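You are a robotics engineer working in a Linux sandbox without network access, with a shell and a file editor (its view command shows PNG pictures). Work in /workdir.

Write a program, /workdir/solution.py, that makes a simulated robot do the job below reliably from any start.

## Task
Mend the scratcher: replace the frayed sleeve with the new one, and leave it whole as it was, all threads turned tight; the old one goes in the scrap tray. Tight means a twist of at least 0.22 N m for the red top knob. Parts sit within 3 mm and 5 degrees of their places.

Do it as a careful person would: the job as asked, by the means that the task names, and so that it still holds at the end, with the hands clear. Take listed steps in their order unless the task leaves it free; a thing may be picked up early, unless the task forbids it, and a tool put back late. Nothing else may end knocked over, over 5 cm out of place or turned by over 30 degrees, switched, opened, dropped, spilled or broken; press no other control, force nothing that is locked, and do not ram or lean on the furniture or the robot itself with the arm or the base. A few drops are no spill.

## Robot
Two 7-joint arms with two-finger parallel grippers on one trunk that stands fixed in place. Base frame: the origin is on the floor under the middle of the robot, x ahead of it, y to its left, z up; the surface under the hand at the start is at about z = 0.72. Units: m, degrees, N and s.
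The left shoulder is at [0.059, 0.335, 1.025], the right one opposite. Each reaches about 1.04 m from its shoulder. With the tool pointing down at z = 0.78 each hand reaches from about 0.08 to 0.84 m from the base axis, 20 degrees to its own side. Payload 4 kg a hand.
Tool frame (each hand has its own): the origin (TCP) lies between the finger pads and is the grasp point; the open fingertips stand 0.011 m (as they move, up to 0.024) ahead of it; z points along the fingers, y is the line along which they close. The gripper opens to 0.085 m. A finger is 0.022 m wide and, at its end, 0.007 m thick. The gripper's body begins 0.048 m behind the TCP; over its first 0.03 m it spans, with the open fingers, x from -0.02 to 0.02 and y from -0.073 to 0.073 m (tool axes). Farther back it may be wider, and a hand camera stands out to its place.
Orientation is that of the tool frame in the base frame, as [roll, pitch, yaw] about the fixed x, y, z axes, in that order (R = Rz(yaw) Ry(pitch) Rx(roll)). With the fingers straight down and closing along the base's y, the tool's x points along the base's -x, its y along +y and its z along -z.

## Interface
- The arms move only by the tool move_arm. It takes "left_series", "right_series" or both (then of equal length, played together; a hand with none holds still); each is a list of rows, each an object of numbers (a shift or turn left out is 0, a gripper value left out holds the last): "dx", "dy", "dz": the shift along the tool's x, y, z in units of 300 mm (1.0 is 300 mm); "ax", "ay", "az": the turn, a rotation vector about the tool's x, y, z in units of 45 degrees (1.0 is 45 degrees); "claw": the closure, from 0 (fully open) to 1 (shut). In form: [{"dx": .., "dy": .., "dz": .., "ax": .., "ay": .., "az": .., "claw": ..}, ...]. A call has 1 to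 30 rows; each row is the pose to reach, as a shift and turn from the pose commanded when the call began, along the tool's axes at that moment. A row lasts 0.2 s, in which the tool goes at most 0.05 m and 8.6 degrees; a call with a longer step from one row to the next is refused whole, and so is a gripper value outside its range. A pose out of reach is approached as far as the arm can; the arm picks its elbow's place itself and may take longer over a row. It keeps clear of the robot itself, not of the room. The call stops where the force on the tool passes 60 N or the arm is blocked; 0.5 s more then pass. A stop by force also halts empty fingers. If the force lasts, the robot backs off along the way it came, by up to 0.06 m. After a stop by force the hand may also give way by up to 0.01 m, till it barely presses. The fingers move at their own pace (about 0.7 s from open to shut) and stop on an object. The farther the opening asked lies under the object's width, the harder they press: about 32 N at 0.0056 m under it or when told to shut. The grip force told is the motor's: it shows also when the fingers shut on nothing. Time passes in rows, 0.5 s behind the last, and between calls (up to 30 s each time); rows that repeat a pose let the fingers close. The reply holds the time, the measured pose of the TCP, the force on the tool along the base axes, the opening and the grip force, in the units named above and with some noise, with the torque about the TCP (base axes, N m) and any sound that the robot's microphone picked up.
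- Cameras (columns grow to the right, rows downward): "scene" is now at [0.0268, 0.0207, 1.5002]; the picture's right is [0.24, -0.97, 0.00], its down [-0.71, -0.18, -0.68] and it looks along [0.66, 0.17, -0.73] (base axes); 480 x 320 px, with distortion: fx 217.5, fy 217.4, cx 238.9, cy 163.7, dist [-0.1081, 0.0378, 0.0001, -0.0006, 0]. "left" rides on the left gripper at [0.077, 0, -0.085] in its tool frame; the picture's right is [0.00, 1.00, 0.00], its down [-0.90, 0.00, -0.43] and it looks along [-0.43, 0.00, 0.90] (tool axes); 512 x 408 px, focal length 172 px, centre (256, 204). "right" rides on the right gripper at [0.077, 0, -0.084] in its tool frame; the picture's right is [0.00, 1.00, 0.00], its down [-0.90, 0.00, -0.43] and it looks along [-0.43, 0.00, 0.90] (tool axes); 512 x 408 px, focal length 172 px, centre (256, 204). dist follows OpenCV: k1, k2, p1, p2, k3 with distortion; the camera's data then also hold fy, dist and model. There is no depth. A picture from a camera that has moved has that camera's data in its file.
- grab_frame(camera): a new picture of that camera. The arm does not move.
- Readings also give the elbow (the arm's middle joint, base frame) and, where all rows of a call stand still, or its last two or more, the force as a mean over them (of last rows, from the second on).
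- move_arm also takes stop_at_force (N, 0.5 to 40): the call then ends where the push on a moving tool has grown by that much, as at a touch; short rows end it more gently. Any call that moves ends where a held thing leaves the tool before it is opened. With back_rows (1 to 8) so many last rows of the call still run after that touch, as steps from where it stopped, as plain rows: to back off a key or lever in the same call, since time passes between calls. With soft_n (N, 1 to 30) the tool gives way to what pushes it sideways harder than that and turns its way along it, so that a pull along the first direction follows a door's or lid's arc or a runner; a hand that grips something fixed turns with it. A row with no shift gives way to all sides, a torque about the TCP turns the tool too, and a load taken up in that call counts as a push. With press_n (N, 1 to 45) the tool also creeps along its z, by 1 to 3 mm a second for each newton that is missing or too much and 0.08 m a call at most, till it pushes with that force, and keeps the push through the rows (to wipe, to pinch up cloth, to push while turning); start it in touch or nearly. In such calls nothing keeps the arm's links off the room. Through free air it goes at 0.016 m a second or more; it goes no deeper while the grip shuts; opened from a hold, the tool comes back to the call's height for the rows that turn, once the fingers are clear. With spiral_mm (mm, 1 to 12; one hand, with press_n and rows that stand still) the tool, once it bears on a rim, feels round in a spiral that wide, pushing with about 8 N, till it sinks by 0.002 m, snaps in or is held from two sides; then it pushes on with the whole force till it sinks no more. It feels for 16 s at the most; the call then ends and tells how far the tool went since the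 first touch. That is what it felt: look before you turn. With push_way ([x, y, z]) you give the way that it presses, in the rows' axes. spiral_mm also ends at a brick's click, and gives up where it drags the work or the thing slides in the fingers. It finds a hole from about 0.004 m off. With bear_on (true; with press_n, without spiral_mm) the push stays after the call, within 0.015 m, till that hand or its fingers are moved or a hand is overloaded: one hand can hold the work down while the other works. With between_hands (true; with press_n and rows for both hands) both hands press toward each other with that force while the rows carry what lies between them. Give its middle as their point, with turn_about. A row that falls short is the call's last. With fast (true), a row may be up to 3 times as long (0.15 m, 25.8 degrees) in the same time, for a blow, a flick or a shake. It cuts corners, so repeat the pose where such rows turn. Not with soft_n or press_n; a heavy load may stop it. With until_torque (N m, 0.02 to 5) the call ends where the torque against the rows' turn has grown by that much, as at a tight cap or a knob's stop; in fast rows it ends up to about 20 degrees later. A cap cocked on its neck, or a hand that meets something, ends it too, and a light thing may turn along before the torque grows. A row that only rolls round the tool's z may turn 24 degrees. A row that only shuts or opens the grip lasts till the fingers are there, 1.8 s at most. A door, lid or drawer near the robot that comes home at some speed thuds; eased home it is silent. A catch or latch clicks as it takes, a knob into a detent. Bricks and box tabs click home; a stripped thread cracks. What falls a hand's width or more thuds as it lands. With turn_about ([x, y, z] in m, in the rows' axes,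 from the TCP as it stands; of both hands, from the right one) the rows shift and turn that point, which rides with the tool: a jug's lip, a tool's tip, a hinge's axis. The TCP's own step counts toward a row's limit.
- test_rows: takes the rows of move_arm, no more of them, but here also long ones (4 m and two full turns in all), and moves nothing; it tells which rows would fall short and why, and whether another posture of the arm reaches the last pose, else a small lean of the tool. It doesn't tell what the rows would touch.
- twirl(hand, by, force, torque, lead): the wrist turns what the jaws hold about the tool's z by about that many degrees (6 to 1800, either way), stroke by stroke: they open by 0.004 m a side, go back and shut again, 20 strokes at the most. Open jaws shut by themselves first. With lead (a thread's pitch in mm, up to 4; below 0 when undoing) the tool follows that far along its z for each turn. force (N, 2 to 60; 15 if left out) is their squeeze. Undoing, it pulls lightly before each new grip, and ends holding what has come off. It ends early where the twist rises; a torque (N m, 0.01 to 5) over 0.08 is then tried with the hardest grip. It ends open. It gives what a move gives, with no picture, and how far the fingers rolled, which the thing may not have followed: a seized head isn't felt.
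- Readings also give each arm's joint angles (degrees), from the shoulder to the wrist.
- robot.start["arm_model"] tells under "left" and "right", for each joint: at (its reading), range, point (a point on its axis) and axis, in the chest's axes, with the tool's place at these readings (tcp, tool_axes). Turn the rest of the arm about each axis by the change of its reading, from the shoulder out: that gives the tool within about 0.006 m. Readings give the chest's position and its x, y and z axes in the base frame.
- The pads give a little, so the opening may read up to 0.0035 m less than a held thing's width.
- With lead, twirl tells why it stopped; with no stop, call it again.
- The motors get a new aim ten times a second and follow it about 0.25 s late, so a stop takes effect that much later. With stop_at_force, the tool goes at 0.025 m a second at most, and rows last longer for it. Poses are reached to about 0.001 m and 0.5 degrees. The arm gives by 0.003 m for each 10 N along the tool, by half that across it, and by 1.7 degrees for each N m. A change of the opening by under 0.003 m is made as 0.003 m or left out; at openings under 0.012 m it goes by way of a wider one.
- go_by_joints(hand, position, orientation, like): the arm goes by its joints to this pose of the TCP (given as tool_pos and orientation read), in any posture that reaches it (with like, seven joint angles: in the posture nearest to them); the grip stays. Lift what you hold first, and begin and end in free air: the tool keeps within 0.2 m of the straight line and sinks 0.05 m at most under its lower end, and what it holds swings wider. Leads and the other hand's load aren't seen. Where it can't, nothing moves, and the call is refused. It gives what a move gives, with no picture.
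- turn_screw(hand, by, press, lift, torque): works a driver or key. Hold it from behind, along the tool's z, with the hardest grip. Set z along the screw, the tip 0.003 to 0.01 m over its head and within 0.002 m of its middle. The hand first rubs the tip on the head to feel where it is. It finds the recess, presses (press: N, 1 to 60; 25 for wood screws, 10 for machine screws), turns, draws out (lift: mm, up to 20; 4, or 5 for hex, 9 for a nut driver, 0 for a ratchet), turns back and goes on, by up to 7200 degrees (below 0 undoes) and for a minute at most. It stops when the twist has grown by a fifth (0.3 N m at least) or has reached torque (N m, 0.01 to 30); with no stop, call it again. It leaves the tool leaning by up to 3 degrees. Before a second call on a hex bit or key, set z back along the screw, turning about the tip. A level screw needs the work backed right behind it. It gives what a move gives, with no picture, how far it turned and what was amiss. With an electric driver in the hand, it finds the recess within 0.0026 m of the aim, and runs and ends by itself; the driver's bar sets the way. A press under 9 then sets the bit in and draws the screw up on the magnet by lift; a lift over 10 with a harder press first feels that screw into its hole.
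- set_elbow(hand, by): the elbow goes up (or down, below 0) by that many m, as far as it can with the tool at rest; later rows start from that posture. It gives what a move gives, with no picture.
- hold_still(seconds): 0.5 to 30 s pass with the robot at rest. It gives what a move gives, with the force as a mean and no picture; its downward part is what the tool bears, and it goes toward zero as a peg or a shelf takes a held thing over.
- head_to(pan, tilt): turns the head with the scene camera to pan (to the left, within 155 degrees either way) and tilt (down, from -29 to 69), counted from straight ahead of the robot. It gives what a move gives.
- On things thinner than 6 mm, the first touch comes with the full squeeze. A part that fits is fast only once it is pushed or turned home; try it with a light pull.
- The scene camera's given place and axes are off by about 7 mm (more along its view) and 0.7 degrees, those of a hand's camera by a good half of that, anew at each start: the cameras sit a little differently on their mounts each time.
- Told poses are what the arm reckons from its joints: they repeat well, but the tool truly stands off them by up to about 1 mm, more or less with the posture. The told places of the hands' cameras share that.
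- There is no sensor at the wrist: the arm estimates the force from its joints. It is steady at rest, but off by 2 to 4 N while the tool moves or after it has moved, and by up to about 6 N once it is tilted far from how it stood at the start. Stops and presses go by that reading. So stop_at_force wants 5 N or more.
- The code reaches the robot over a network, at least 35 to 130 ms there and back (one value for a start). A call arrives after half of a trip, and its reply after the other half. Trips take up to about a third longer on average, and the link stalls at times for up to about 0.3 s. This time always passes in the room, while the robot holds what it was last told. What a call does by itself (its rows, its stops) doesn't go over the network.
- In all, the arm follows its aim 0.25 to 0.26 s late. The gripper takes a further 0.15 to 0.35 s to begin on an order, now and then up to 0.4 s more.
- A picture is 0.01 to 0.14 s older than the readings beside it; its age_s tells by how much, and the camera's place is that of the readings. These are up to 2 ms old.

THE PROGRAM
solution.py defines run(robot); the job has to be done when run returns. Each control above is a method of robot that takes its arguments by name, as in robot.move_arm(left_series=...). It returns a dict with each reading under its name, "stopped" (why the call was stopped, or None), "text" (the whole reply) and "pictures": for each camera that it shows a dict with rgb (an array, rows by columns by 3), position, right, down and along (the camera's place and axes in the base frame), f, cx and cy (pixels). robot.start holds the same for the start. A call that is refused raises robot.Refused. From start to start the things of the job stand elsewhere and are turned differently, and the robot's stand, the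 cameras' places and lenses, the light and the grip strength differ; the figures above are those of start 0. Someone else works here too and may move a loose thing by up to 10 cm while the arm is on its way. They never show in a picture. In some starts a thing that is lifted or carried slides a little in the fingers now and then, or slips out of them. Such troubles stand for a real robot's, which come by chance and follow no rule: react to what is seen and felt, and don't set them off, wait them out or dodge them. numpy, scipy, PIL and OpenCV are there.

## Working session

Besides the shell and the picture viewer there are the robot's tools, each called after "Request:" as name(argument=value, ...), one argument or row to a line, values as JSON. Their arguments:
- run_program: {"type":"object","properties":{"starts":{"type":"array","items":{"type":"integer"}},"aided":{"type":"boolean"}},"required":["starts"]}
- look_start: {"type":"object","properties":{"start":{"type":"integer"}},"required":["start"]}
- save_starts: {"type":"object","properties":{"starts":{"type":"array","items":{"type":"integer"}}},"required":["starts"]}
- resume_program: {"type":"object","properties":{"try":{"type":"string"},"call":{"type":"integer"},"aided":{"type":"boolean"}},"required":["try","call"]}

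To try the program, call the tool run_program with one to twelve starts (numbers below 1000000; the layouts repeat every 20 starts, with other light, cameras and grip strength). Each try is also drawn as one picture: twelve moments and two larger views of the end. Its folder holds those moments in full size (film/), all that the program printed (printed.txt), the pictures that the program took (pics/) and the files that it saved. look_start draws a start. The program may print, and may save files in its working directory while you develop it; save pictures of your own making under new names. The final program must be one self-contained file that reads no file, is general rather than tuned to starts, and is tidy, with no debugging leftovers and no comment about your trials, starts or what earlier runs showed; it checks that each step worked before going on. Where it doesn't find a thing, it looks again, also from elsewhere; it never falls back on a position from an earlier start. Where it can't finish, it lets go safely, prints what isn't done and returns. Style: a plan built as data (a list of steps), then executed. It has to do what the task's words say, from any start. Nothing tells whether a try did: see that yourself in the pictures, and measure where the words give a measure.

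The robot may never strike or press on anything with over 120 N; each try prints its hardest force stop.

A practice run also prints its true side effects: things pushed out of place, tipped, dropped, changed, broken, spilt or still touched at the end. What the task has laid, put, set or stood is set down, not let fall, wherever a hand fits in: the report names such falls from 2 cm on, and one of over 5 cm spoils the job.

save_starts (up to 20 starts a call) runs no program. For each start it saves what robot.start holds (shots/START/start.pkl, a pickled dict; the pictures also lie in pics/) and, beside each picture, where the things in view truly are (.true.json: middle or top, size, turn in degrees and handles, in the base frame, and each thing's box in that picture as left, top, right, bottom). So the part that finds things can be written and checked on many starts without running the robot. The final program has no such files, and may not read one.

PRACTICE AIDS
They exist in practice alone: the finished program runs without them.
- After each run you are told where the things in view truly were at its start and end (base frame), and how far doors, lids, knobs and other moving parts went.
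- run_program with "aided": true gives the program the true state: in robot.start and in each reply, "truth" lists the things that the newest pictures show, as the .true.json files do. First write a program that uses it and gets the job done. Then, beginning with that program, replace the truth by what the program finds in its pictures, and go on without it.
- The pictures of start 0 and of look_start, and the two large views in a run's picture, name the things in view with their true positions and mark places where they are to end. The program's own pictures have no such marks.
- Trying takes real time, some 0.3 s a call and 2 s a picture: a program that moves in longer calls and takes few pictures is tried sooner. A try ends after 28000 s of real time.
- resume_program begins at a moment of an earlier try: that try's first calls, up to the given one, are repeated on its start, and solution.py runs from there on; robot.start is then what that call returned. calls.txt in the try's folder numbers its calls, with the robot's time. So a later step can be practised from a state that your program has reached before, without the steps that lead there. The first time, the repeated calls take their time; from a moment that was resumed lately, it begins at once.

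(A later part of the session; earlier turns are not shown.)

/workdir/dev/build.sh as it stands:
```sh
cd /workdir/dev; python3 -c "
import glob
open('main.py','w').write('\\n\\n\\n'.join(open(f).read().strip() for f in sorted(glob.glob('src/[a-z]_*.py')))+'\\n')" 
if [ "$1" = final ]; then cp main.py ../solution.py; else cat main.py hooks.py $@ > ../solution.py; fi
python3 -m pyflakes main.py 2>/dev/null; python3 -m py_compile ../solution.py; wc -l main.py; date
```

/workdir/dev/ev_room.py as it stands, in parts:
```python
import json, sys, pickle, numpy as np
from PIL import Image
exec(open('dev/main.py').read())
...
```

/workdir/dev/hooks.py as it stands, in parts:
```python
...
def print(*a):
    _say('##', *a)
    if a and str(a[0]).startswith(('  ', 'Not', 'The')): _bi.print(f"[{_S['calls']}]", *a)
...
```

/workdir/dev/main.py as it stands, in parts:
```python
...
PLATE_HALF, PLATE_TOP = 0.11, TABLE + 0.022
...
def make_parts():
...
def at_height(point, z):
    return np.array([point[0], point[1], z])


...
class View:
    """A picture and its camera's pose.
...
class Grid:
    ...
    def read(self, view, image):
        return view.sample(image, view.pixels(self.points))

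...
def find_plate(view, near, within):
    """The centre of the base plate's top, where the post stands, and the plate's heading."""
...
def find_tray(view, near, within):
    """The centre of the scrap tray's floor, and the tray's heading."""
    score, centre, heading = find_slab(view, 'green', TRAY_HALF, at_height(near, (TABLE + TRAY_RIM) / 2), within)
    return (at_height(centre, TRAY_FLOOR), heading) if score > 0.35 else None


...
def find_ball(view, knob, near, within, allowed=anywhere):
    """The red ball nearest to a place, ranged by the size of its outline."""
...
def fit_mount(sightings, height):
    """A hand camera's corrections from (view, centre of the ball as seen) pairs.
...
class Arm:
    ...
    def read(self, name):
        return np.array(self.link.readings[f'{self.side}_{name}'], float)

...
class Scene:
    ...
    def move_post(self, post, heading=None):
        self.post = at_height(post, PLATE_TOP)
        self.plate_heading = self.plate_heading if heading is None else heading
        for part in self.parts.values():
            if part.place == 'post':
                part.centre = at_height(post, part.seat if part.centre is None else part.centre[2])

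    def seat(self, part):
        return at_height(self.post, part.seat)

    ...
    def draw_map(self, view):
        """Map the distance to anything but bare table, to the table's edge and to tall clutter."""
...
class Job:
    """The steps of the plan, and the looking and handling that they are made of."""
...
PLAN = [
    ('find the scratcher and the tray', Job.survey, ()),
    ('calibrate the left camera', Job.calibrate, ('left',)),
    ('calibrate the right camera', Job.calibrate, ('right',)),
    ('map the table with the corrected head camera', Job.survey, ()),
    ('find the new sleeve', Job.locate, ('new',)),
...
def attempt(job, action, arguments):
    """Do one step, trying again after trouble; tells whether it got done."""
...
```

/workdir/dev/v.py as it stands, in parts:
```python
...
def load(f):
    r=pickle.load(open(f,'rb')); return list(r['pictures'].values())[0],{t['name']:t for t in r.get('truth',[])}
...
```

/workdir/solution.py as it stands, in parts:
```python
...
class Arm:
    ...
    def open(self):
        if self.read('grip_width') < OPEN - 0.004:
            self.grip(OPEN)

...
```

```bash
cd /workdir; md5sum solution.py dev/final_v3.py; ls dev; python3 - <<'EOF'
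import glob,os
R='runs/050_start408/'
calls=[l.split() for l in open(R+'calls.txt')]
grabs=[c for c in calls if c[3]=='grab_frame']
pics=sorted(os.path.basename(f) for f in glob.glob(R+'pics/*.png') if not os.path.basename(f).startswith('000'))
print(len(grabs),len(pics))
for g,p in zip(grabs,pics):
    if 236<=int(p[:3])<=261: print(g,p)
EOF
```

```text
e202afe6e4b124804f161ebf9de5bf39  solution.py
e202afe6e4b124804f161ebf9de5bf39  dev/final_v3.py
build.sh
drag.py
e1.py
e10.py
e11.py
e2.py
e3.py
e4.py
e5.py
e6.py
e7.py
e8.py
e9.py
ed.py
ev_ball.py
ev_both.py
ev_cal.py
ev_head.py
ev_head2.py
ev_held.py
ev_knob.py
ev_lean.py
ev_lying.py
ev_lying2.py
ev_marg.py
ev_pl3.py
ev_pl4.py
ev_pl5.py
ev_pl6.py
ev_pl7.py
ev_plate.py
ev_plate2.py
ev_room.py
ev_stand.py
ev_stand2.py
ev_tray.py
ev_turn.py
exp_drop.py
exp_lay.py
exp_nostud.py
exp_resume.py
exp_torque.py
final_v1.py
final_v2.py
final_v3.py
hooks.py
kin.py
lg.sh
lib0.py
line.py
main.py
main_old.py
mont.py
quiet.sh
resume.json
show.py
src
src_v2
src_v3
src_v4
t1.py
t2.py
t3.py
t4.py
t5.py
t6.py
t_cal.py
t_head.py
t_map.py
turns.py
tw.py
v.py
114 114
['205', '432.9', 's', 'grab_frame'] 238_left.png
['207', '434.4', 's', 'grab_frame'] 240_left.png
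['208', '434.5', 's', 'grab_frame'] 241_scene.png
['210', '437.3', 's', 'grab_frame'] 243_left.png
['212', '442.8', 's', 'grab_frame'] 245_left.png
['214', '446.5', 's', 'grab_frame'] 247_left.png
['216', '449.3', 's', 'grab_frame'] 249_left.png
['218', '454.9', 's', 'grab_frame'] 251_left.png
['220', '458.6', 's', 'grab_frame'] 254_left.png
['222', '462.1', 's', 'grab_frame'] 256_left.png
['225', '468.6', 's', 'grab_frame'] 259_left.png
['227', '470.7', 's', 'grab_frame'] 261_scene.png
```

```bash
cd /workdir; cat > dev/prep408.py <<'EOF'
import json, glob, os, pickle, numpy as np
from PIL import Image
exec(open('dev/main.py').read())
R='runs/050_start408/pics/'
def pic(n):
    d=json.load(open(R+n+'.json')); d['rgb']=np.array(Image.open(R+n+'.png').convert('RGB')); return d
P=make_parts(); true=np.array([0.487,-0.046,PLATE_TOP]); knob=P['knob']; out={}
for side,lo,hi in (('left',5,26),('right',26,49)):
    s=[]
    for f in sorted(glob.glob(R+f'*_{side}.png')):
        n=os.path.basename(f)[:-4]
        if lo<int(n[:3])<hi:
            v=View(pic(n)); s.append((v,find_ball(v,knob,at_height(true,knob.seat),0.13).centre))
    m,c,miss=fit_mount(s,knob.seat); out[side]=m.tolist(); print(side,len(s),miss)
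knob.place='table'
out['knob']=find_ball(View(pic('240_left'),np.array(out['left'])),knob,np.array([.58,-.2,.735]),.2).centre.tolist()
v=View(pic('051_scene')); e0=v.eye.copy()
for _ in range(3): v.eye-=find_plate(v,true,0.06)[0]-true
out['head']=(e0-v.eye).tolist(); out['pic']={k:(x.tolist() if k=='rgb' else x) for k,x in pic('051_scene').items()}
json.dump(out,open('dev/state408.json','w')); print(out['knob'],out['head'])
EOF
python3 dev/prep408.py; cat > dev/exp_408.py <<'EOF'


def run(robot):
    import json
    st = json.load(open('/workdir/dev/state408.json'))
    job = Job(robot); sc, P = job.scene, job.parts
    for s in job.arms: job.arms[s].mount = np.array(st[s])
    job.arms['right'].resting = True
    job.head_error = np.array(st['head'])
    st['pic']['rgb'] = np.array(st['pic']['rgb'], np.uint8)
    v = View(st['pic']); v.eye -= job.head_error
    sc.move_post(*find_plate(v, np.array([0.487, -0.046]), 0.06)); sc.tray, sc.tray_heading = find_tray(v, np.array([.55, .2]), .6); sc.draw_map(v)
    P['new'].place, P['new'].centre = 'post', sc.seat(P['new'])
    P['frayed'].place, P['frayed'].centre = 'tray', np.array([.541, .359, .763])
    P['knob'].place, P['knob'].centre = 'table', at_height(st['knob'], .735)
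    P['blue'].place, P['blue'].centre = 'table', np.array([.634, .054, .759])
    for title, action, arguments in PLAN[-3:]:
        print(title)
        if not attempt(job, action, arguments):
            return print('Not done')
    print('The scratcher is mended.')
EOF
python3 - <<'EOF'
import json
st=json.load(open('/workdir/dev/state408.json'))
import zlib,base64
blob=base64.b64encode(zlib.compress(json.dumps(st).encode())).decode()
s=open('/workdir/dev/exp_408.py').read().replace("import json\n","import json, zlib, base64\n").replace("json.load(open('/workdir/dev/state408.json'))",f"json.loads(zlib.decompress(base64.b64decode('{blob}')))")
open('/workdir/dev/exp_408_full.py','w').write(s)
EOF
sh dev/build.sh exp_408_full.py
```

```text
left 7 0.00042262962184082584
right 7 0.0004934307683563426
[0.6004592663078069, -0.23142449189804262, 0.7298859050057874] [-0.012203093158051459, 0.010866692875053603, 0.0]
1809 main.py
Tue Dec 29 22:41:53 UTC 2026
```

Request:
resume_program(
  try="050_start408",
  call=216,
)

```text
start 408: the program ran to its end; ended at 688 s after 128 calls; force stops 0; side effects: none; picture: runs/052_start408/film.png
truly, at the start (base frame, m): scratcher base middle [0.487, -0.046, 0.822], turned -134.0 degrees; new sleeve middle [0.44, -0.286, 0.759], turned -7.0 degrees; wooden collar middle [0.487, -0.046, 0.827], turned -134.0 degrees; blue sleeve middle [0.487, -0.046, 0.873], turned -134.0 degrees; red top knob middle [0.487, -0.046, 0.932], turned -134.0 degrees; frayed sleeve middle [0.487, -0.046, 0.781], turned -134.0 degrees; claw scrap top [0.54, 0.36, 0.724], turned -90.0 degrees
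truly, at the end (base frame, m): scratcher base middle [0.487, -0.046, 0.822], turned -134.0 degrees; new sleeve middle [0.488, -0.046, 0.781], turned -7.0 degrees; wooden collar middle [0.488, -0.046, 0.827], turned -136.0 degrees; blue sleeve middle [0.487, -0.046, 0.873], turned -111.0 degrees; red top knob middle [0.487, -0.046, 0.932], turned -137.0 degrees; frayed sleeve middle [0.541, 0.359, 0.763], turned -101.0 degrees; claw scrap top [0.54, 0.36, 0.724], turned -90.0 degrees; scrap tray middle [0.54, 0.36, 0.737], turned -90.0 degrees; leaflet middle [0.747, 0.346, 0.853], turned -84.0 degrees
[7]   the left hand has no room to take the blue sleeve
[128] The scratcher is mended.
```

```bash
cd /workdir; sh dev/build.sh final; md5sum solution.py dev/final_v3.py; grep -c "pickle\|truth\|json\|hooks" solution.py
```

```text
1809 main.py
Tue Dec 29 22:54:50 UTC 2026
e202afe6e4b124804f161ebf9de5bf39  solution.py
e202afe6e4b124804f161ebf9de5bf39  dev/final_v3.py
0
```

Request:
run_program(
  starts=[502,503,504,505,506,507,509,510,511,512,515,519],
)

```text
start 502: the program ran to its end; ended at 633 s after 324 calls; force stops 0; side effects: none; picture: runs/053_start502/film.png
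truly, at the start (base frame, m): scratcher base middle [0.594, -0.038, 0.822], turned -147.0 degrees; new sleeve middle [0.764, -0.548, 0.759], turned -162.0 degrees; wooden collar middle [0.594, -0.038, 0.827], turned -147.0 degrees; blue sleeve middle [0.594, -0.038, 0.873], turned -147.0 degrees; red top knob middle [0.594, -0.038, 0.932], turned -147.0 degrees; frayed sleeve middle [0.594, -0.038, 0.781], turned -147.0 degrees; claw scrap top [0.69, 0.31, 0.724], turned -90.0 degrees
truly, at the end (base frame, m): scratcher base middle [0.594, -0.038, 0.822], turned -147.0 degrees; new sleeve middle [0.595, -0.038, 0.781], turned -110.0 degrees; wooden collar middle [0.593, -0.038, 0.827], turned -152.0 degrees; blue sleeve middle [0.594, -0.039, 0.873], turned -149.0 degrees; red top knob middle [0.594, -0.038, 0.932], turned -143.0 degrees; frayed sleeve middle [0.69, 0.305, 0.763], turned -116.0 degrees; claw scrap top [0.69, 0.31, 0.724], turned -90.0 degrees; scrap tray middle [0.69, 0.31, 0.737], turned -90.0 degrees
find the scratcher and the tray
calibrate the left camera
calibrate the right camera
map the table with the corrected head camera
find the new sleeve
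unscrew the knob
take off the blue sleeve
take off the collar
put the frayed sleeve in the scrap tray
put on the new sleeve
put the collar back
put the blue sleeve back
screw the knob on tight
take the hands away
The scratcher is mended.

start 503: the program ran to its end; ended at 635 s after 325 calls; force stops 0; side effects: none; picture: runs/053_start503/film.png
truly, at the start (base frame, m): scratcher base middle [0.552, -0.104, 0.822], turned -76.0 degrees; new sleeve middle [0.8, -0.128, 0.759], turned 134.0 degrees; wooden collar middle [0.552, -0.104, 0.827], turned -76.0 degrees; blue sleeve middle [0.552, -0.104, 0.873], turned -76.0 degrees; red top knob middle [0.552, -0.104, 0.932], turned -76.0 degrees; frayed sleeve middle [0.552, -0.104, 0.781], turned -76.0 degrees; claw scrap top [0.64, 0.36, 0.724], turned -90.0 degrees
truly, at the end (base frame, m): scratcher base middle [0.552, -0.104, 0.822], turned -76.0 degrees; new sleeve middle [0.552, -0.105, 0.781], turned 157.0 degrees; wooden collar middle [0.552, -0.104, 0.827], turned -77.0 degrees; blue sleeve middle [0.552, -0.104, 0.873], turned -76.0 degrees; red top knob middle [0.552, -0.104, 0.932], turned -68.0 degrees; frayed sleeve middle [0.637, 0.361, 0.763], turned -37.0 degrees; claw scrap top [0.64, 0.36, 0.724], turned -90.0 degrees; scrap tray middle [0.64, 0.36, 0.737], turned -90.0 degrees
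find the scratcher and the tray
calibrate the left camera
calibrate the right camera
map the table with the corrected head camera
find the new sleeve
unscrew the knob
take off the blue sleeve
take off the collar
put the frayed sleeve in the scrap tray
put on the new sleeve
put the collar back
put the blue sleeve back
screw the knob on tight
take the hands away
The scratcher is mended.

start 504: the program ran to its end; ended at 730 s after 389 calls; force stops 0; side effects: none; picture: runs/053_start504/film.png
truly, at the start (base frame, m): scratcher base middle [0.535, -0.084, 0.822], turned -69.0 degrees; new sleeve middle [0.682, -0.448, 0.759], turned -54.0 degrees; wooden collar middle [0.535, -0.084, 0.827], turned -69.0 degrees; blue sleeve middle [0.535, -0.084, 0.873], turned -69.0 degrees; red top knob middle [0.535, -0.084, 0.932], turned -69.0 degrees; frayed sleeve middle [0.535, -0.084, 0.781], turned -69.0 degrees; claw scrap top [0.64, 0.36, 0.724], turned -90.0 degrees
truly, at the end (base frame, m): scratcher base middle [0.535, -0.084, 0.822], turned -69.0 degrees; new sleeve middle [0.535, -0.084, 0.781], turned -17.0 degrees; wooden collar middle [0.535, -0.084, 0.827], turned -68.0 degrees; blue sleeve middle [0.535, -0.083, 0.873], turned -84.0 degrees; red top knob middle [0.535, -0.084, 0.932], turned -58.0 degrees; frayed sleeve middle [0.639, 0.358, 0.763], turned -29.0 degrees; claw scrap top [0.64, 0.36, 0.724], turned -90.0 degrees; scrap tray middle [0.64, 0.36, 0.737], turned -90.0 degrees
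find the scratcher and the tray
calibrate the left camera
calibrate the right camera
map the table with the corrected head camera
find the new sleeve
unscrew the knob
take off the blue sleeve
take off the collar
put the frayed sleeve in the scrap tray
put on the new sleeve
put the collar back
put the blue sleeve back
screw the knob on tight
take the hands away
The scratcher is mended.

start 505: the program ran to its end; ended at 638 s after 315 calls; force stops 0; side effects: none; picture: runs/053_start505/film.png
truly, at the start (base frame, m): scratcher base middle [0.647, -0.076, 0.822], turned -145.0 degrees; new sleeve middle [0.52, -0.327, 0.759], turned 1.0 degrees; wooden collar middle [0.647, -0.076, 0.827], turned -145.0 degrees; blue sleeve middle [0.647, -0.076, 0.873], turned -145.0 degrees; red top knob middle [0.647, -0.076, 0.932], turned -145.0 degrees; frayed sleeve middle [0.647, -0.076, 0.781], turned -145.0 degrees; claw scrap top [0.69, 0.41, 0.724], turned -90.0 degrees
truly, at the end (base frame, m): scratcher base middle [0.647, -0.076, 0.822], turned -145.0 degrees; new sleeve middle [0.647, -0.076, 0.781], turned 3.0 degrees; wooden collar middle [0.648, -0.076, 0.827], turned -147.0 degrees; blue sleeve middle [0.647, -0.076, 0.873], turned -144.0 degrees; red top knob middle [0.647, -0.076, 0.932], turned -147.0 degrees; frayed sleeve middle [0.685, 0.41, 0.763], turned -107.0 degrees; claw scrap top [0.69, 0.41, 0.724], turned -90.0 degrees; scrap tray middle [0.69, 0.41, 0.737], turned -90.0 degrees
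find the scratcher and the tray
calibrate the left camera
calibrate the right camera
map the table with the corrected head camera
find the new sleeve
unscrew the knob
take off the blue sleeve
take off the collar
put the frayed sleeve in the scrap tray
put on the new sleeve
put the collar back
put the blue sleeve back
screw the knob on tight
take the hands away
The scratcher is mended.

start 506: the program ran to its end; ended at 686 s after 329 calls; force stops 0; side effects: none; picture: runs/053_start506/film.png
truly, at the start (base frame, m): scratcher base middle [0.555, -0.112, 0.822], turned -101.0 degrees; new sleeve middle [0.757, 0.016, 0.759], turned 32.0 degrees; wooden collar middle [0.555, -0.112, 0.827], turned -101.0 degrees; blue sleeve middle [0.555, -0.112, 0.873], turned -101.0 degrees; red top knob middle [0.555, -0.112, 0.932], turned -101.0 degrees; frayed sleeve middle [0.555, -0.112, 0.781], turned -101.0 degrees; claw scrap top [0.69, 0.41, 0.724], turned -90.0 degrees
truly, at the end (base frame, m): scratcher base middle [0.555, -0.112, 0.822], turned -101.0 degrees; new sleeve middle [0.555, -0.111, 0.781], turned 9.0 degrees; wooden collar middle [0.555, -0.112, 0.827], turned -99.0 degrees; blue sleeve middle [0.554, -0.112, 0.873], turned -101.0 degrees; red top knob middle [0.555, -0.112, 0.932], turned -89.0 degrees; frayed sleeve middle [0.694, 0.404, 0.763], turned -53.0 degrees; claw scrap top [0.69, 0.41, 0.724], turned -90.0 degrees; scrap tray middle [0.69, 0.41, 0.737], turned -90.0 degrees
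find the scratcher and the tray
calibrate the left camera
calibrate the right camera
map the table with the corrected head camera
find the new sleeve
unscrew the knob
take off the blue sleeve
take off the collar
put the frayed sleeve in the scrap tray
put on the new sleeve
put the collar back
put the blue sleeve back
screw the knob on tight
take the hands away
The scratcher is mended.

start 507: the program ran to its end; ended at 672 s after 326 calls; force stops 0; side effects: none; picture: runs/053_start507/film.png
truly, at the start (base frame, m): scratcher base middle [0.482, 0.044, 0.822], turned -50.0 degrees; new sleeve middle [0.718, -0.237, 0.759], turned 133.0 degrees; wooden collar middle [0.482, 0.044, 0.827], turned -50.0 degrees; blue sleeve middle [0.482, 0.044, 0.873], turned -50.0 degrees; red top knob middle [0.482, 0.044, 0.932], turned -50.0 degrees; frayed sleeve middle [0.482, 0.044, 0.781], turned -50.0 degrees; claw scrap top [0.59, 0.41, 0.724], turned -90.0 degrees
truly, at the end (base frame, m): scratcher base middle [0.482, 0.044, 0.822], turned -51.0 degrees; new sleeve middle [0.482, 0.044, 0.781], turned 173.0 degrees; wooden collar middle [0.483, 0.044, 0.827], turned -65.0 degrees; blue sleeve middle [0.482, 0.045, 0.873], turned -49.0 degrees; red top knob middle [0.482, 0.044, 0.932], turned -103.0 degrees; frayed sleeve middle [0.595, 0.411, 0.763], turned 0.0 degrees; claw scrap top [0.59, 0.41, 0.724], turned -90.0 degrees; scrap tray middle [0.59, 0.41, 0.737], turned -90.0 degrees
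find the scratcher and the tray
calibrate the left camera
calibrate the right camera
map the table with the corrected head camera
find the new sleeve
unscrew the knob
take off the blue sleeve
take off the collar
put the frayed sleeve in the scrap tray
put on the new sleeve
put the collar back
put the blue sleeve back
screw the knob on tight
take the hands away
The scratcher is mended.

start 509: the program ran to its end; ended at 675 s after 326 calls; force stops 0; side effects: none; picture: runs/053_start509/film.png
truly, at the start (base frame, m): scratcher base middle [0.596, 0.137, 0.822], turned -55.0 degrees; new sleeve middle [0.628, -0.206, 0.759], turned 15.0 degrees; wooden collar middle [0.596, 0.137, 0.827], turned -55.0 degrees; blue sleeve middle [0.596, 0.137, 0.873], turned -55.0 degrees; red top knob middle [0.596, 0.137, 0.932], turned -55.0 degrees; frayed sleeve middle [0.596, 0.137, 0.781], turned -55.0 degrees; claw scrap top [0.64, 0.41, 0.724], turned -90.0 degrees
truly, at the end (base frame, m): scratcher base middle [0.597, 0.138, 0.822], turned -55.0 degrees; new sleeve middle [0.597, 0.137, 0.781], turned 36.0 degrees; wooden collar middle [0.597, 0.138, 0.827], turned -55.0 degrees; blue sleeve middle [0.598, 0.138, 0.873], turned -74.0 degrees; red top knob middle [0.597, 0.138, 0.932], turned -99.0 degrees; frayed sleeve middle [0.64, 0.41, 0.763], turned -25.0 degrees; claw scrap top [0.64, 0.41, 0.724], turned -90.0 degrees; scrap tray middle [0.64, 0.41, 0.737], turned -90.0 degrees
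find the scratcher and the tray
calibrate the left camera
calibrate the right camera
map the table with the corrected head camera
find the new sleeve
unscrew the knob
take off the blue sleeve
take off the collar
put the frayed sleeve in the scrap tray
put on the new sleeve
put the collar back
put the blue sleeve back
screw the knob on tight
take the hands away
The scratcher is mended.

start 510: the program ran to its end; ended at 664 s after 329 calls; force stops 0; side effects: none; picture: runs/053_start510/film.png
truly, at the start (base frame, m): scratcher base middle [0.618, 0.13, 0.822], turned -110.0 degrees; new sleeve middle [0.695, -0.127, 0.759], turned 23.0 degrees; wooden collar middle [0.618, 0.13, 0.827], turned -110.0 degrees; blue sleeve middle [0.618, 0.13, 0.873], turned -110.0 degrees; red top knob middle [0.618, 0.13, 0.932], turned -110.0 degrees; frayed sleeve middle [0.618, 0.13, 0.781], turned -110.0 degrees; claw scrap top [0.69, 0.41, 0.724], turned -90.0 degrees
truly, at the end (base frame, m): scratcher base middle [0.618, 0.13, 0.822], turned -110.0 degrees; new sleeve middle [0.618, 0.129, 0.781], turned 42.0 degrees; wooden collar middle [0.619, 0.129, 0.827], turned -110.0 degrees; blue sleeve middle [0.618, 0.13, 0.873], turned -110.0 degrees; red top knob middle [0.618, 0.13, 0.932], turned -146.0 degrees; frayed sleeve middle [0.689, 0.405, 0.763], turned -82.0 degrees; claw scrap top [0.69, 0.41, 0.724], turned -90.0 degrees; scrap tray middle [0.69, 0.41, 0.737], turned -90.0 degrees
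find the scratcher and the tray
calibrate the left camera
calibrate the right camera
map the table with the corrected head camera
find the new sleeve
unscrew the knob
take off the blue sleeve
take off the collar
put the frayed sleeve in the scrap tray
put on the new sleeve
put the collar back
put the blue sleeve back
screw the knob on tight
take the hands away
The scratcher is mended.

start 511: the program ran to its end; ended at 629 s after 323 calls; force stops 0; side effects: none; picture: runs/053_start511/film.png
truly, at the start (base frame, m): scratcher base middle [0.568, -0.001, 0.822], turned -112.0 degrees; new sleeve middle [0.515, -0.267, 0.759], turned -67.0 degrees; wooden collar middle [0.568, -0.001, 0.827], turned -112.0 degrees; blue sleeve middle [0.568, -0.001, 0.873], turned -112.0 degrees; red top knob middle [0.568, -0.001, 0.932], turned -112.0 degrees; frayed sleeve middle [0.568, -0.001, 0.781], turned -112.0 degrees; claw scrap top [0.59, 0.36, 0.724], turned -90.0 degrees
truly, at the end (base frame, m): scratcher base middle [0.568, -0.001, 0.822], turned -112.0 degrees; new sleeve middle [0.568, -0.001, 0.781], turned -61.0 degrees; wooden collar middle [0.568, 0.0, 0.827], turned -113.0 degrees; blue sleeve middle [0.569, -0.001, 0.873], turned -83.0 degrees; red top knob middle [0.568, -0.001, 0.932], turned -107.0 degrees; frayed sleeve middle [0.589, 0.361, 0.763], turned -83.0 degrees; claw scrap top [0.59, 0.36, 0.724], turned -90.0 degrees; scrap tray middle [0.59, 0.36, 0.737], turned -90.0 degrees
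find the scratcher and the tray
calibrate the left camera
calibrate the right camera
map the table with the corrected head camera
find the new sleeve
unscrew the knob
take off the blue sleeve
take off the collar
put the frayed sleeve in the scrap tray
put on the new sleeve
put the collar back
put the blue sleeve back
screw the knob on tight
take the hands away
The scratcher is mended.

start 512: the program ran to its end; ended at 636 s after 321 calls; force stops 0; side effects: none; picture: runs/053_start512/film.png
truly, at the start (base frame, m): scratcher base middle [0.355, -0.129, 0.822], turned -88.0 degrees; new sleeve middle [0.457, -0.381, 0.759], turned 128.0 degrees; wooden collar middle [0.355, -0.129, 0.827], turned -88.0 degrees; blue sleeve middle [0.355, -0.129, 0.873], turned -88.0 degrees; red top knob middle [0.355, -0.129, 0.932], turned -88.0 degrees; frayed sleeve middle [0.355, -0.129, 0.781], turned -88.0 degrees; claw scrap top [0.49, 0.31, 0.724], turned -90.0 degrees; leaflet middle [0.719, 0.232, 0.853], turned -78.0 degrees; scrap tray middle [0.49, 0.31, 0.737], turned -90.0 degrees
truly, at the end (base frame, m): scratcher base middle [0.354, -0.129, 0.822], turned -89.0 degrees; new sleeve middle [0.355, -0.129, 0.781], turned 178.0 degrees; wooden collar middle [0.354, -0.129, 0.827], turned -87.0 degrees; blue sleeve middle [0.354, -0.129, 0.873], turned -43.0 degrees; red top knob middle [0.354, -0.129, 0.932], turned -59.0 degrees; frayed sleeve middle [0.49, 0.309, 0.763], turned -54.0 degrees; claw scrap top [0.49, 0.31, 0.724], turned -90.0 degrees; scrap tray middle [0.49, 0.31, 0.737], turned -90.0 degrees; leaflet middle [0.719, 0.232, 0.853], turned -78.0 degrees
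find the scratcher and the tray
calibrate the left camera
calibrate the right camera
map the table with the corrected head camera
find the new sleeve
unscrew the knob
take off the blue sleeve
take off the collar
put the frayed sleeve in the scrap tray
put on the new sleeve
put the collar back
put the blue sleeve back
screw the knob on tight
take the hands away
The scratcher is mended.

start 515: the program ran to its end; ended at 679 s after 344 calls; force stops 0; side effects: none; picture: runs/053_start515/film.png
truly, at the start (base frame, m): scratcher base middle [0.529, -0.207, 0.822], turned -120.0 degrees; new sleeve middle [0.647, -0.495, 0.759], turned 70.0 degrees; wooden collar middle [0.529, -0.207, 0.827], turned -120.0 degrees; blue sleeve middle [0.529, -0.207, 0.873], turned -120.0 degrees; red top knob middle [0.529, -0.207, 0.932], turned -120.0 degrees; frayed sleeve middle [0.529, -0.207, 0.781], turned -120.0 degrees; claw scrap top [0.64, 0.26, 0.724], turned -90.0 degrees; scrap tray middle [0.64, 0.26, 0.737], turned -90.0 degrees; leaflet middle [0.872, 0.159, 0.853], turned -101.0 degrees
truly, at the end (base frame, m): scratcher base middle [0.529, -0.207, 0.822], turned -120.0 degrees; new sleeve middle [0.529, -0.208, 0.781], turned 116.0 degrees; wooden collar middle [0.529, -0.207, 0.827], turned -120.0 degrees; blue sleeve middle [0.528, -0.207, 0.873], turned -122.0 degrees; red top knob middle [0.529, -0.207, 0.932], turned -154.0 degrees; frayed sleeve middle [0.647, 0.263, 0.763], turned -86.0 degrees; claw scrap top [0.64, 0.26, 0.724], turned -90.0 degrees; scrap tray middle [0.64, 0.26, 0.737], turned -90.0 degrees
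find the scratcher and the tray
calibrate the left camera
calibrate the right camera
map the table with the corrected head camera
find the new sleeve
unscrew the knob
take off the blue sleeve
take off the collar
put the frayed sleeve in the scrap tray
put on the new sleeve
put the collar back
  the wooden collar slipped out of the right hand
put the blue sleeve back
screw the knob on tight
take the hands away
The scratcher is mended.

start 519: the program ran to its end; ended at 879 s after 450 calls; force stops 0; side effects: none; picture: runs/053_start519/film.png
truly, at the start (base frame, m): scratcher base middle [0.682, -0.061, 0.822], turned -13.0 degrees; new sleeve middle [0.755, -0.272, 0.759], turned 109.0 degrees; wooden collar middle [0.682, -0.061, 0.827], turned -13.0 degrees; blue sleeve middle [0.682, -0.061, 0.873], turned -13.0 degrees; red top knob middle [0.682, -0.061, 0.932], turned -13.0 degrees; frayed sleeve middle [0.682, -0.061, 0.781], turned -13.0 degrees; claw scrap top [0.64, 0.36, 0.724], turned -90.0 degrees
truly, at the end (base frame, m): scratcher base middle [0.679, -0.06, 0.822], turned -15.0 degrees; new sleeve middle [0.678, -0.06, 0.781], turned 130.0 degrees; wooden collar middle [0.679, -0.061, 0.827], turned -12.0 degrees; blue sleeve middle [0.68, -0.06, 0.873], turned -9.0 degrees; red top knob middle [0.679, -0.06, 0.932], turned -25.0 degrees; frayed sleeve middle [0.643, 0.372, 0.763], turned 23.0 degrees; claw scrap top [0.64, 0.36, 0.724], turned -90.0 degrees; scrap tray middle [0.64, 0.36, 0.737], turned -90.0 degrees
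find the scratcher and the tray
calibrate the left camera
calibrate the right camera
map the table with the corrected head camera
find the new sleeve
unscrew the knob
take off the blue sleeve
take off the collar
put the frayed sleeve in the scrap tray
put on the new sleeve
put the collar back
put the blue sleeve back
screw the knob on tight
  the red knob slipped out of the right hand
take the hands away
The scratcher is mended.
```

View /workdir/runs/053_start519/film.png

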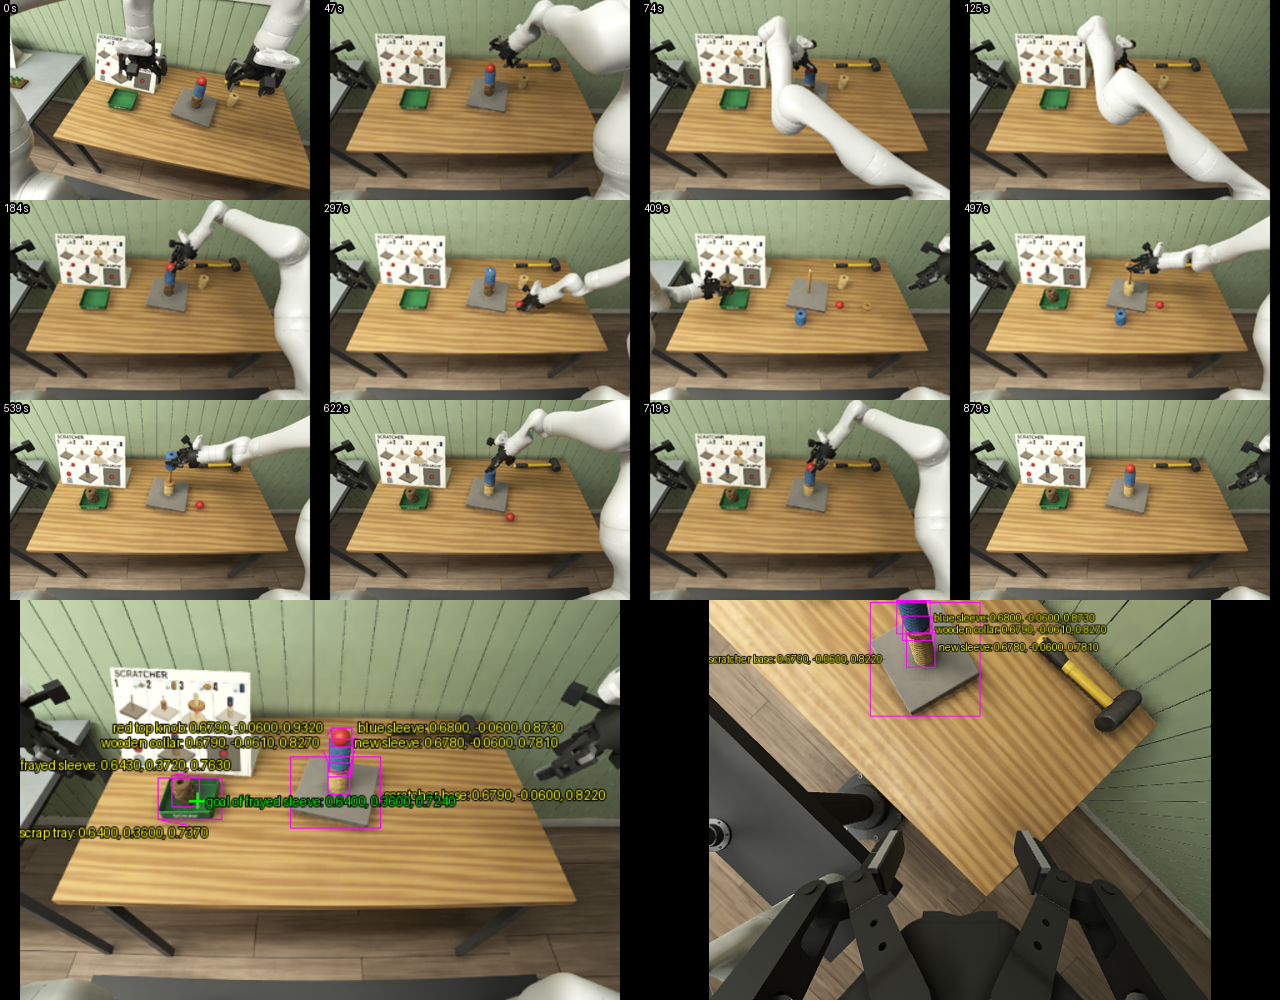

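View /workdir/runs/053_start504/film.png

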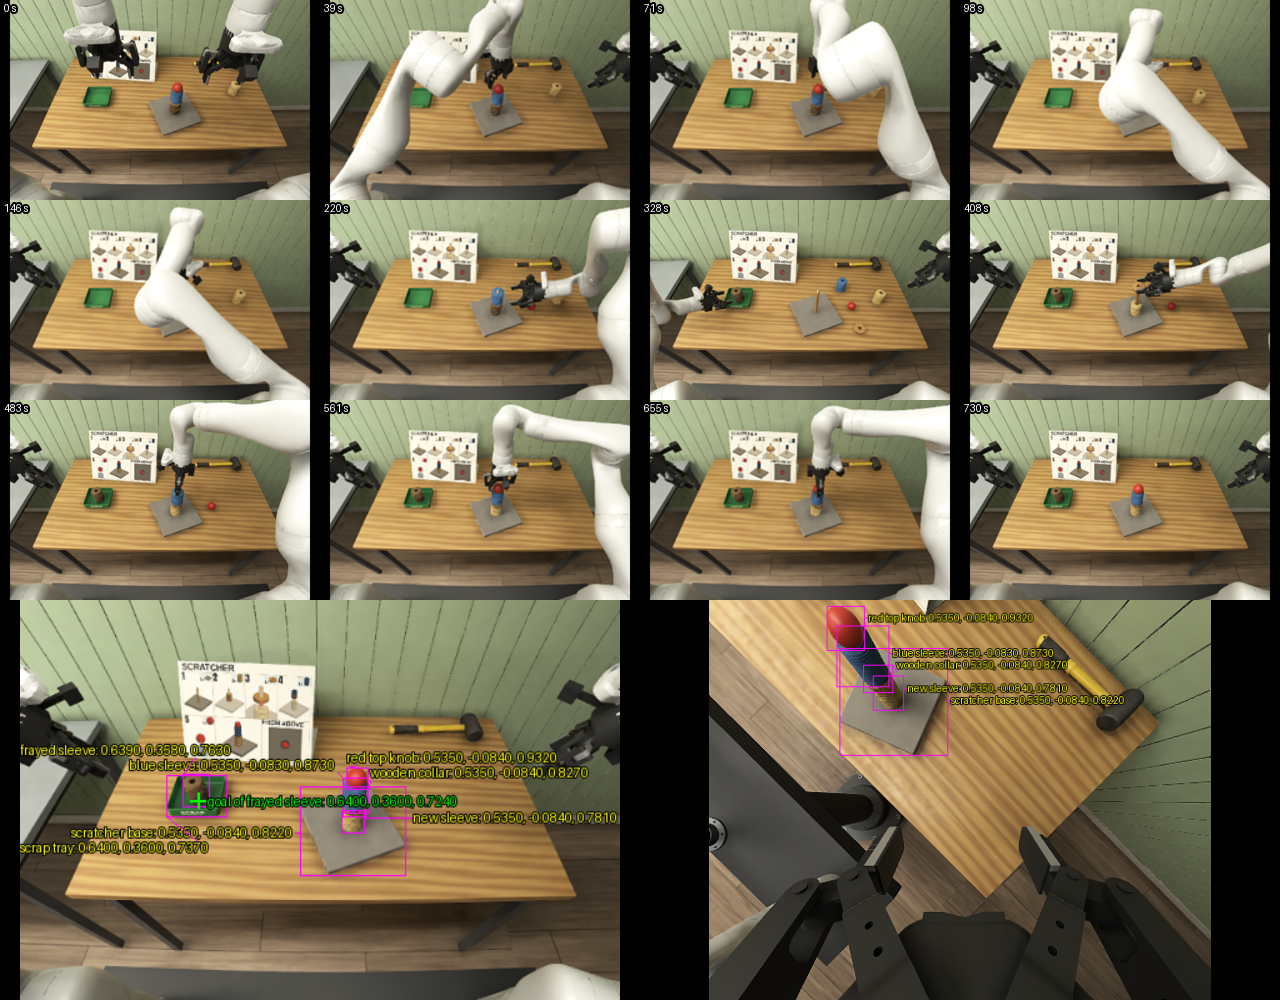

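```bash
cd /workdir; md5sum solution.py runs/053_start519/solution.py runs/051_start412/solution.py; grep -H "^  " runs/051_start*/printed.txt runs/053_start*/printed.txt; grep -l "is mended" runs/051_start*/printed.txt runs/053_start*/printed.txt | wc -l; for s in 504 503; do echo $s; tail -130 runs/053_start$s/calls.txt | awk '{printf "%s", ($4=="grab_frame"?"G":".")}'; echo; done
```

```text
e202afe6e4b124804f161ebf9de5bf39  solution.py
e202afe6e4b124804f161ebf9de5bf39  runs/053_start519/solution.py
e202afe6e4b124804f161ebf9de5bf39  runs/051_start412/solution.py
runs/051_start414/printed.txt:  the new sleeve slipped out of the right hand
runs/053_start515/printed.txt:  the wooden collar slipped out of the right hand
runs/053_start519/printed.txt:  the red knob slipped out of the right hand
24
504
..G.....G.....G....G....G....G....G.........G.................G.........G............................G.........G...............G..
503
G..G.G.G...G.G.GG.G.G.G.G..G.G.G...G.G.G.G.G.G.GG.G.G.G.G..G.G...G....G.....G....G....G....G....G....G.........G...............G..
```

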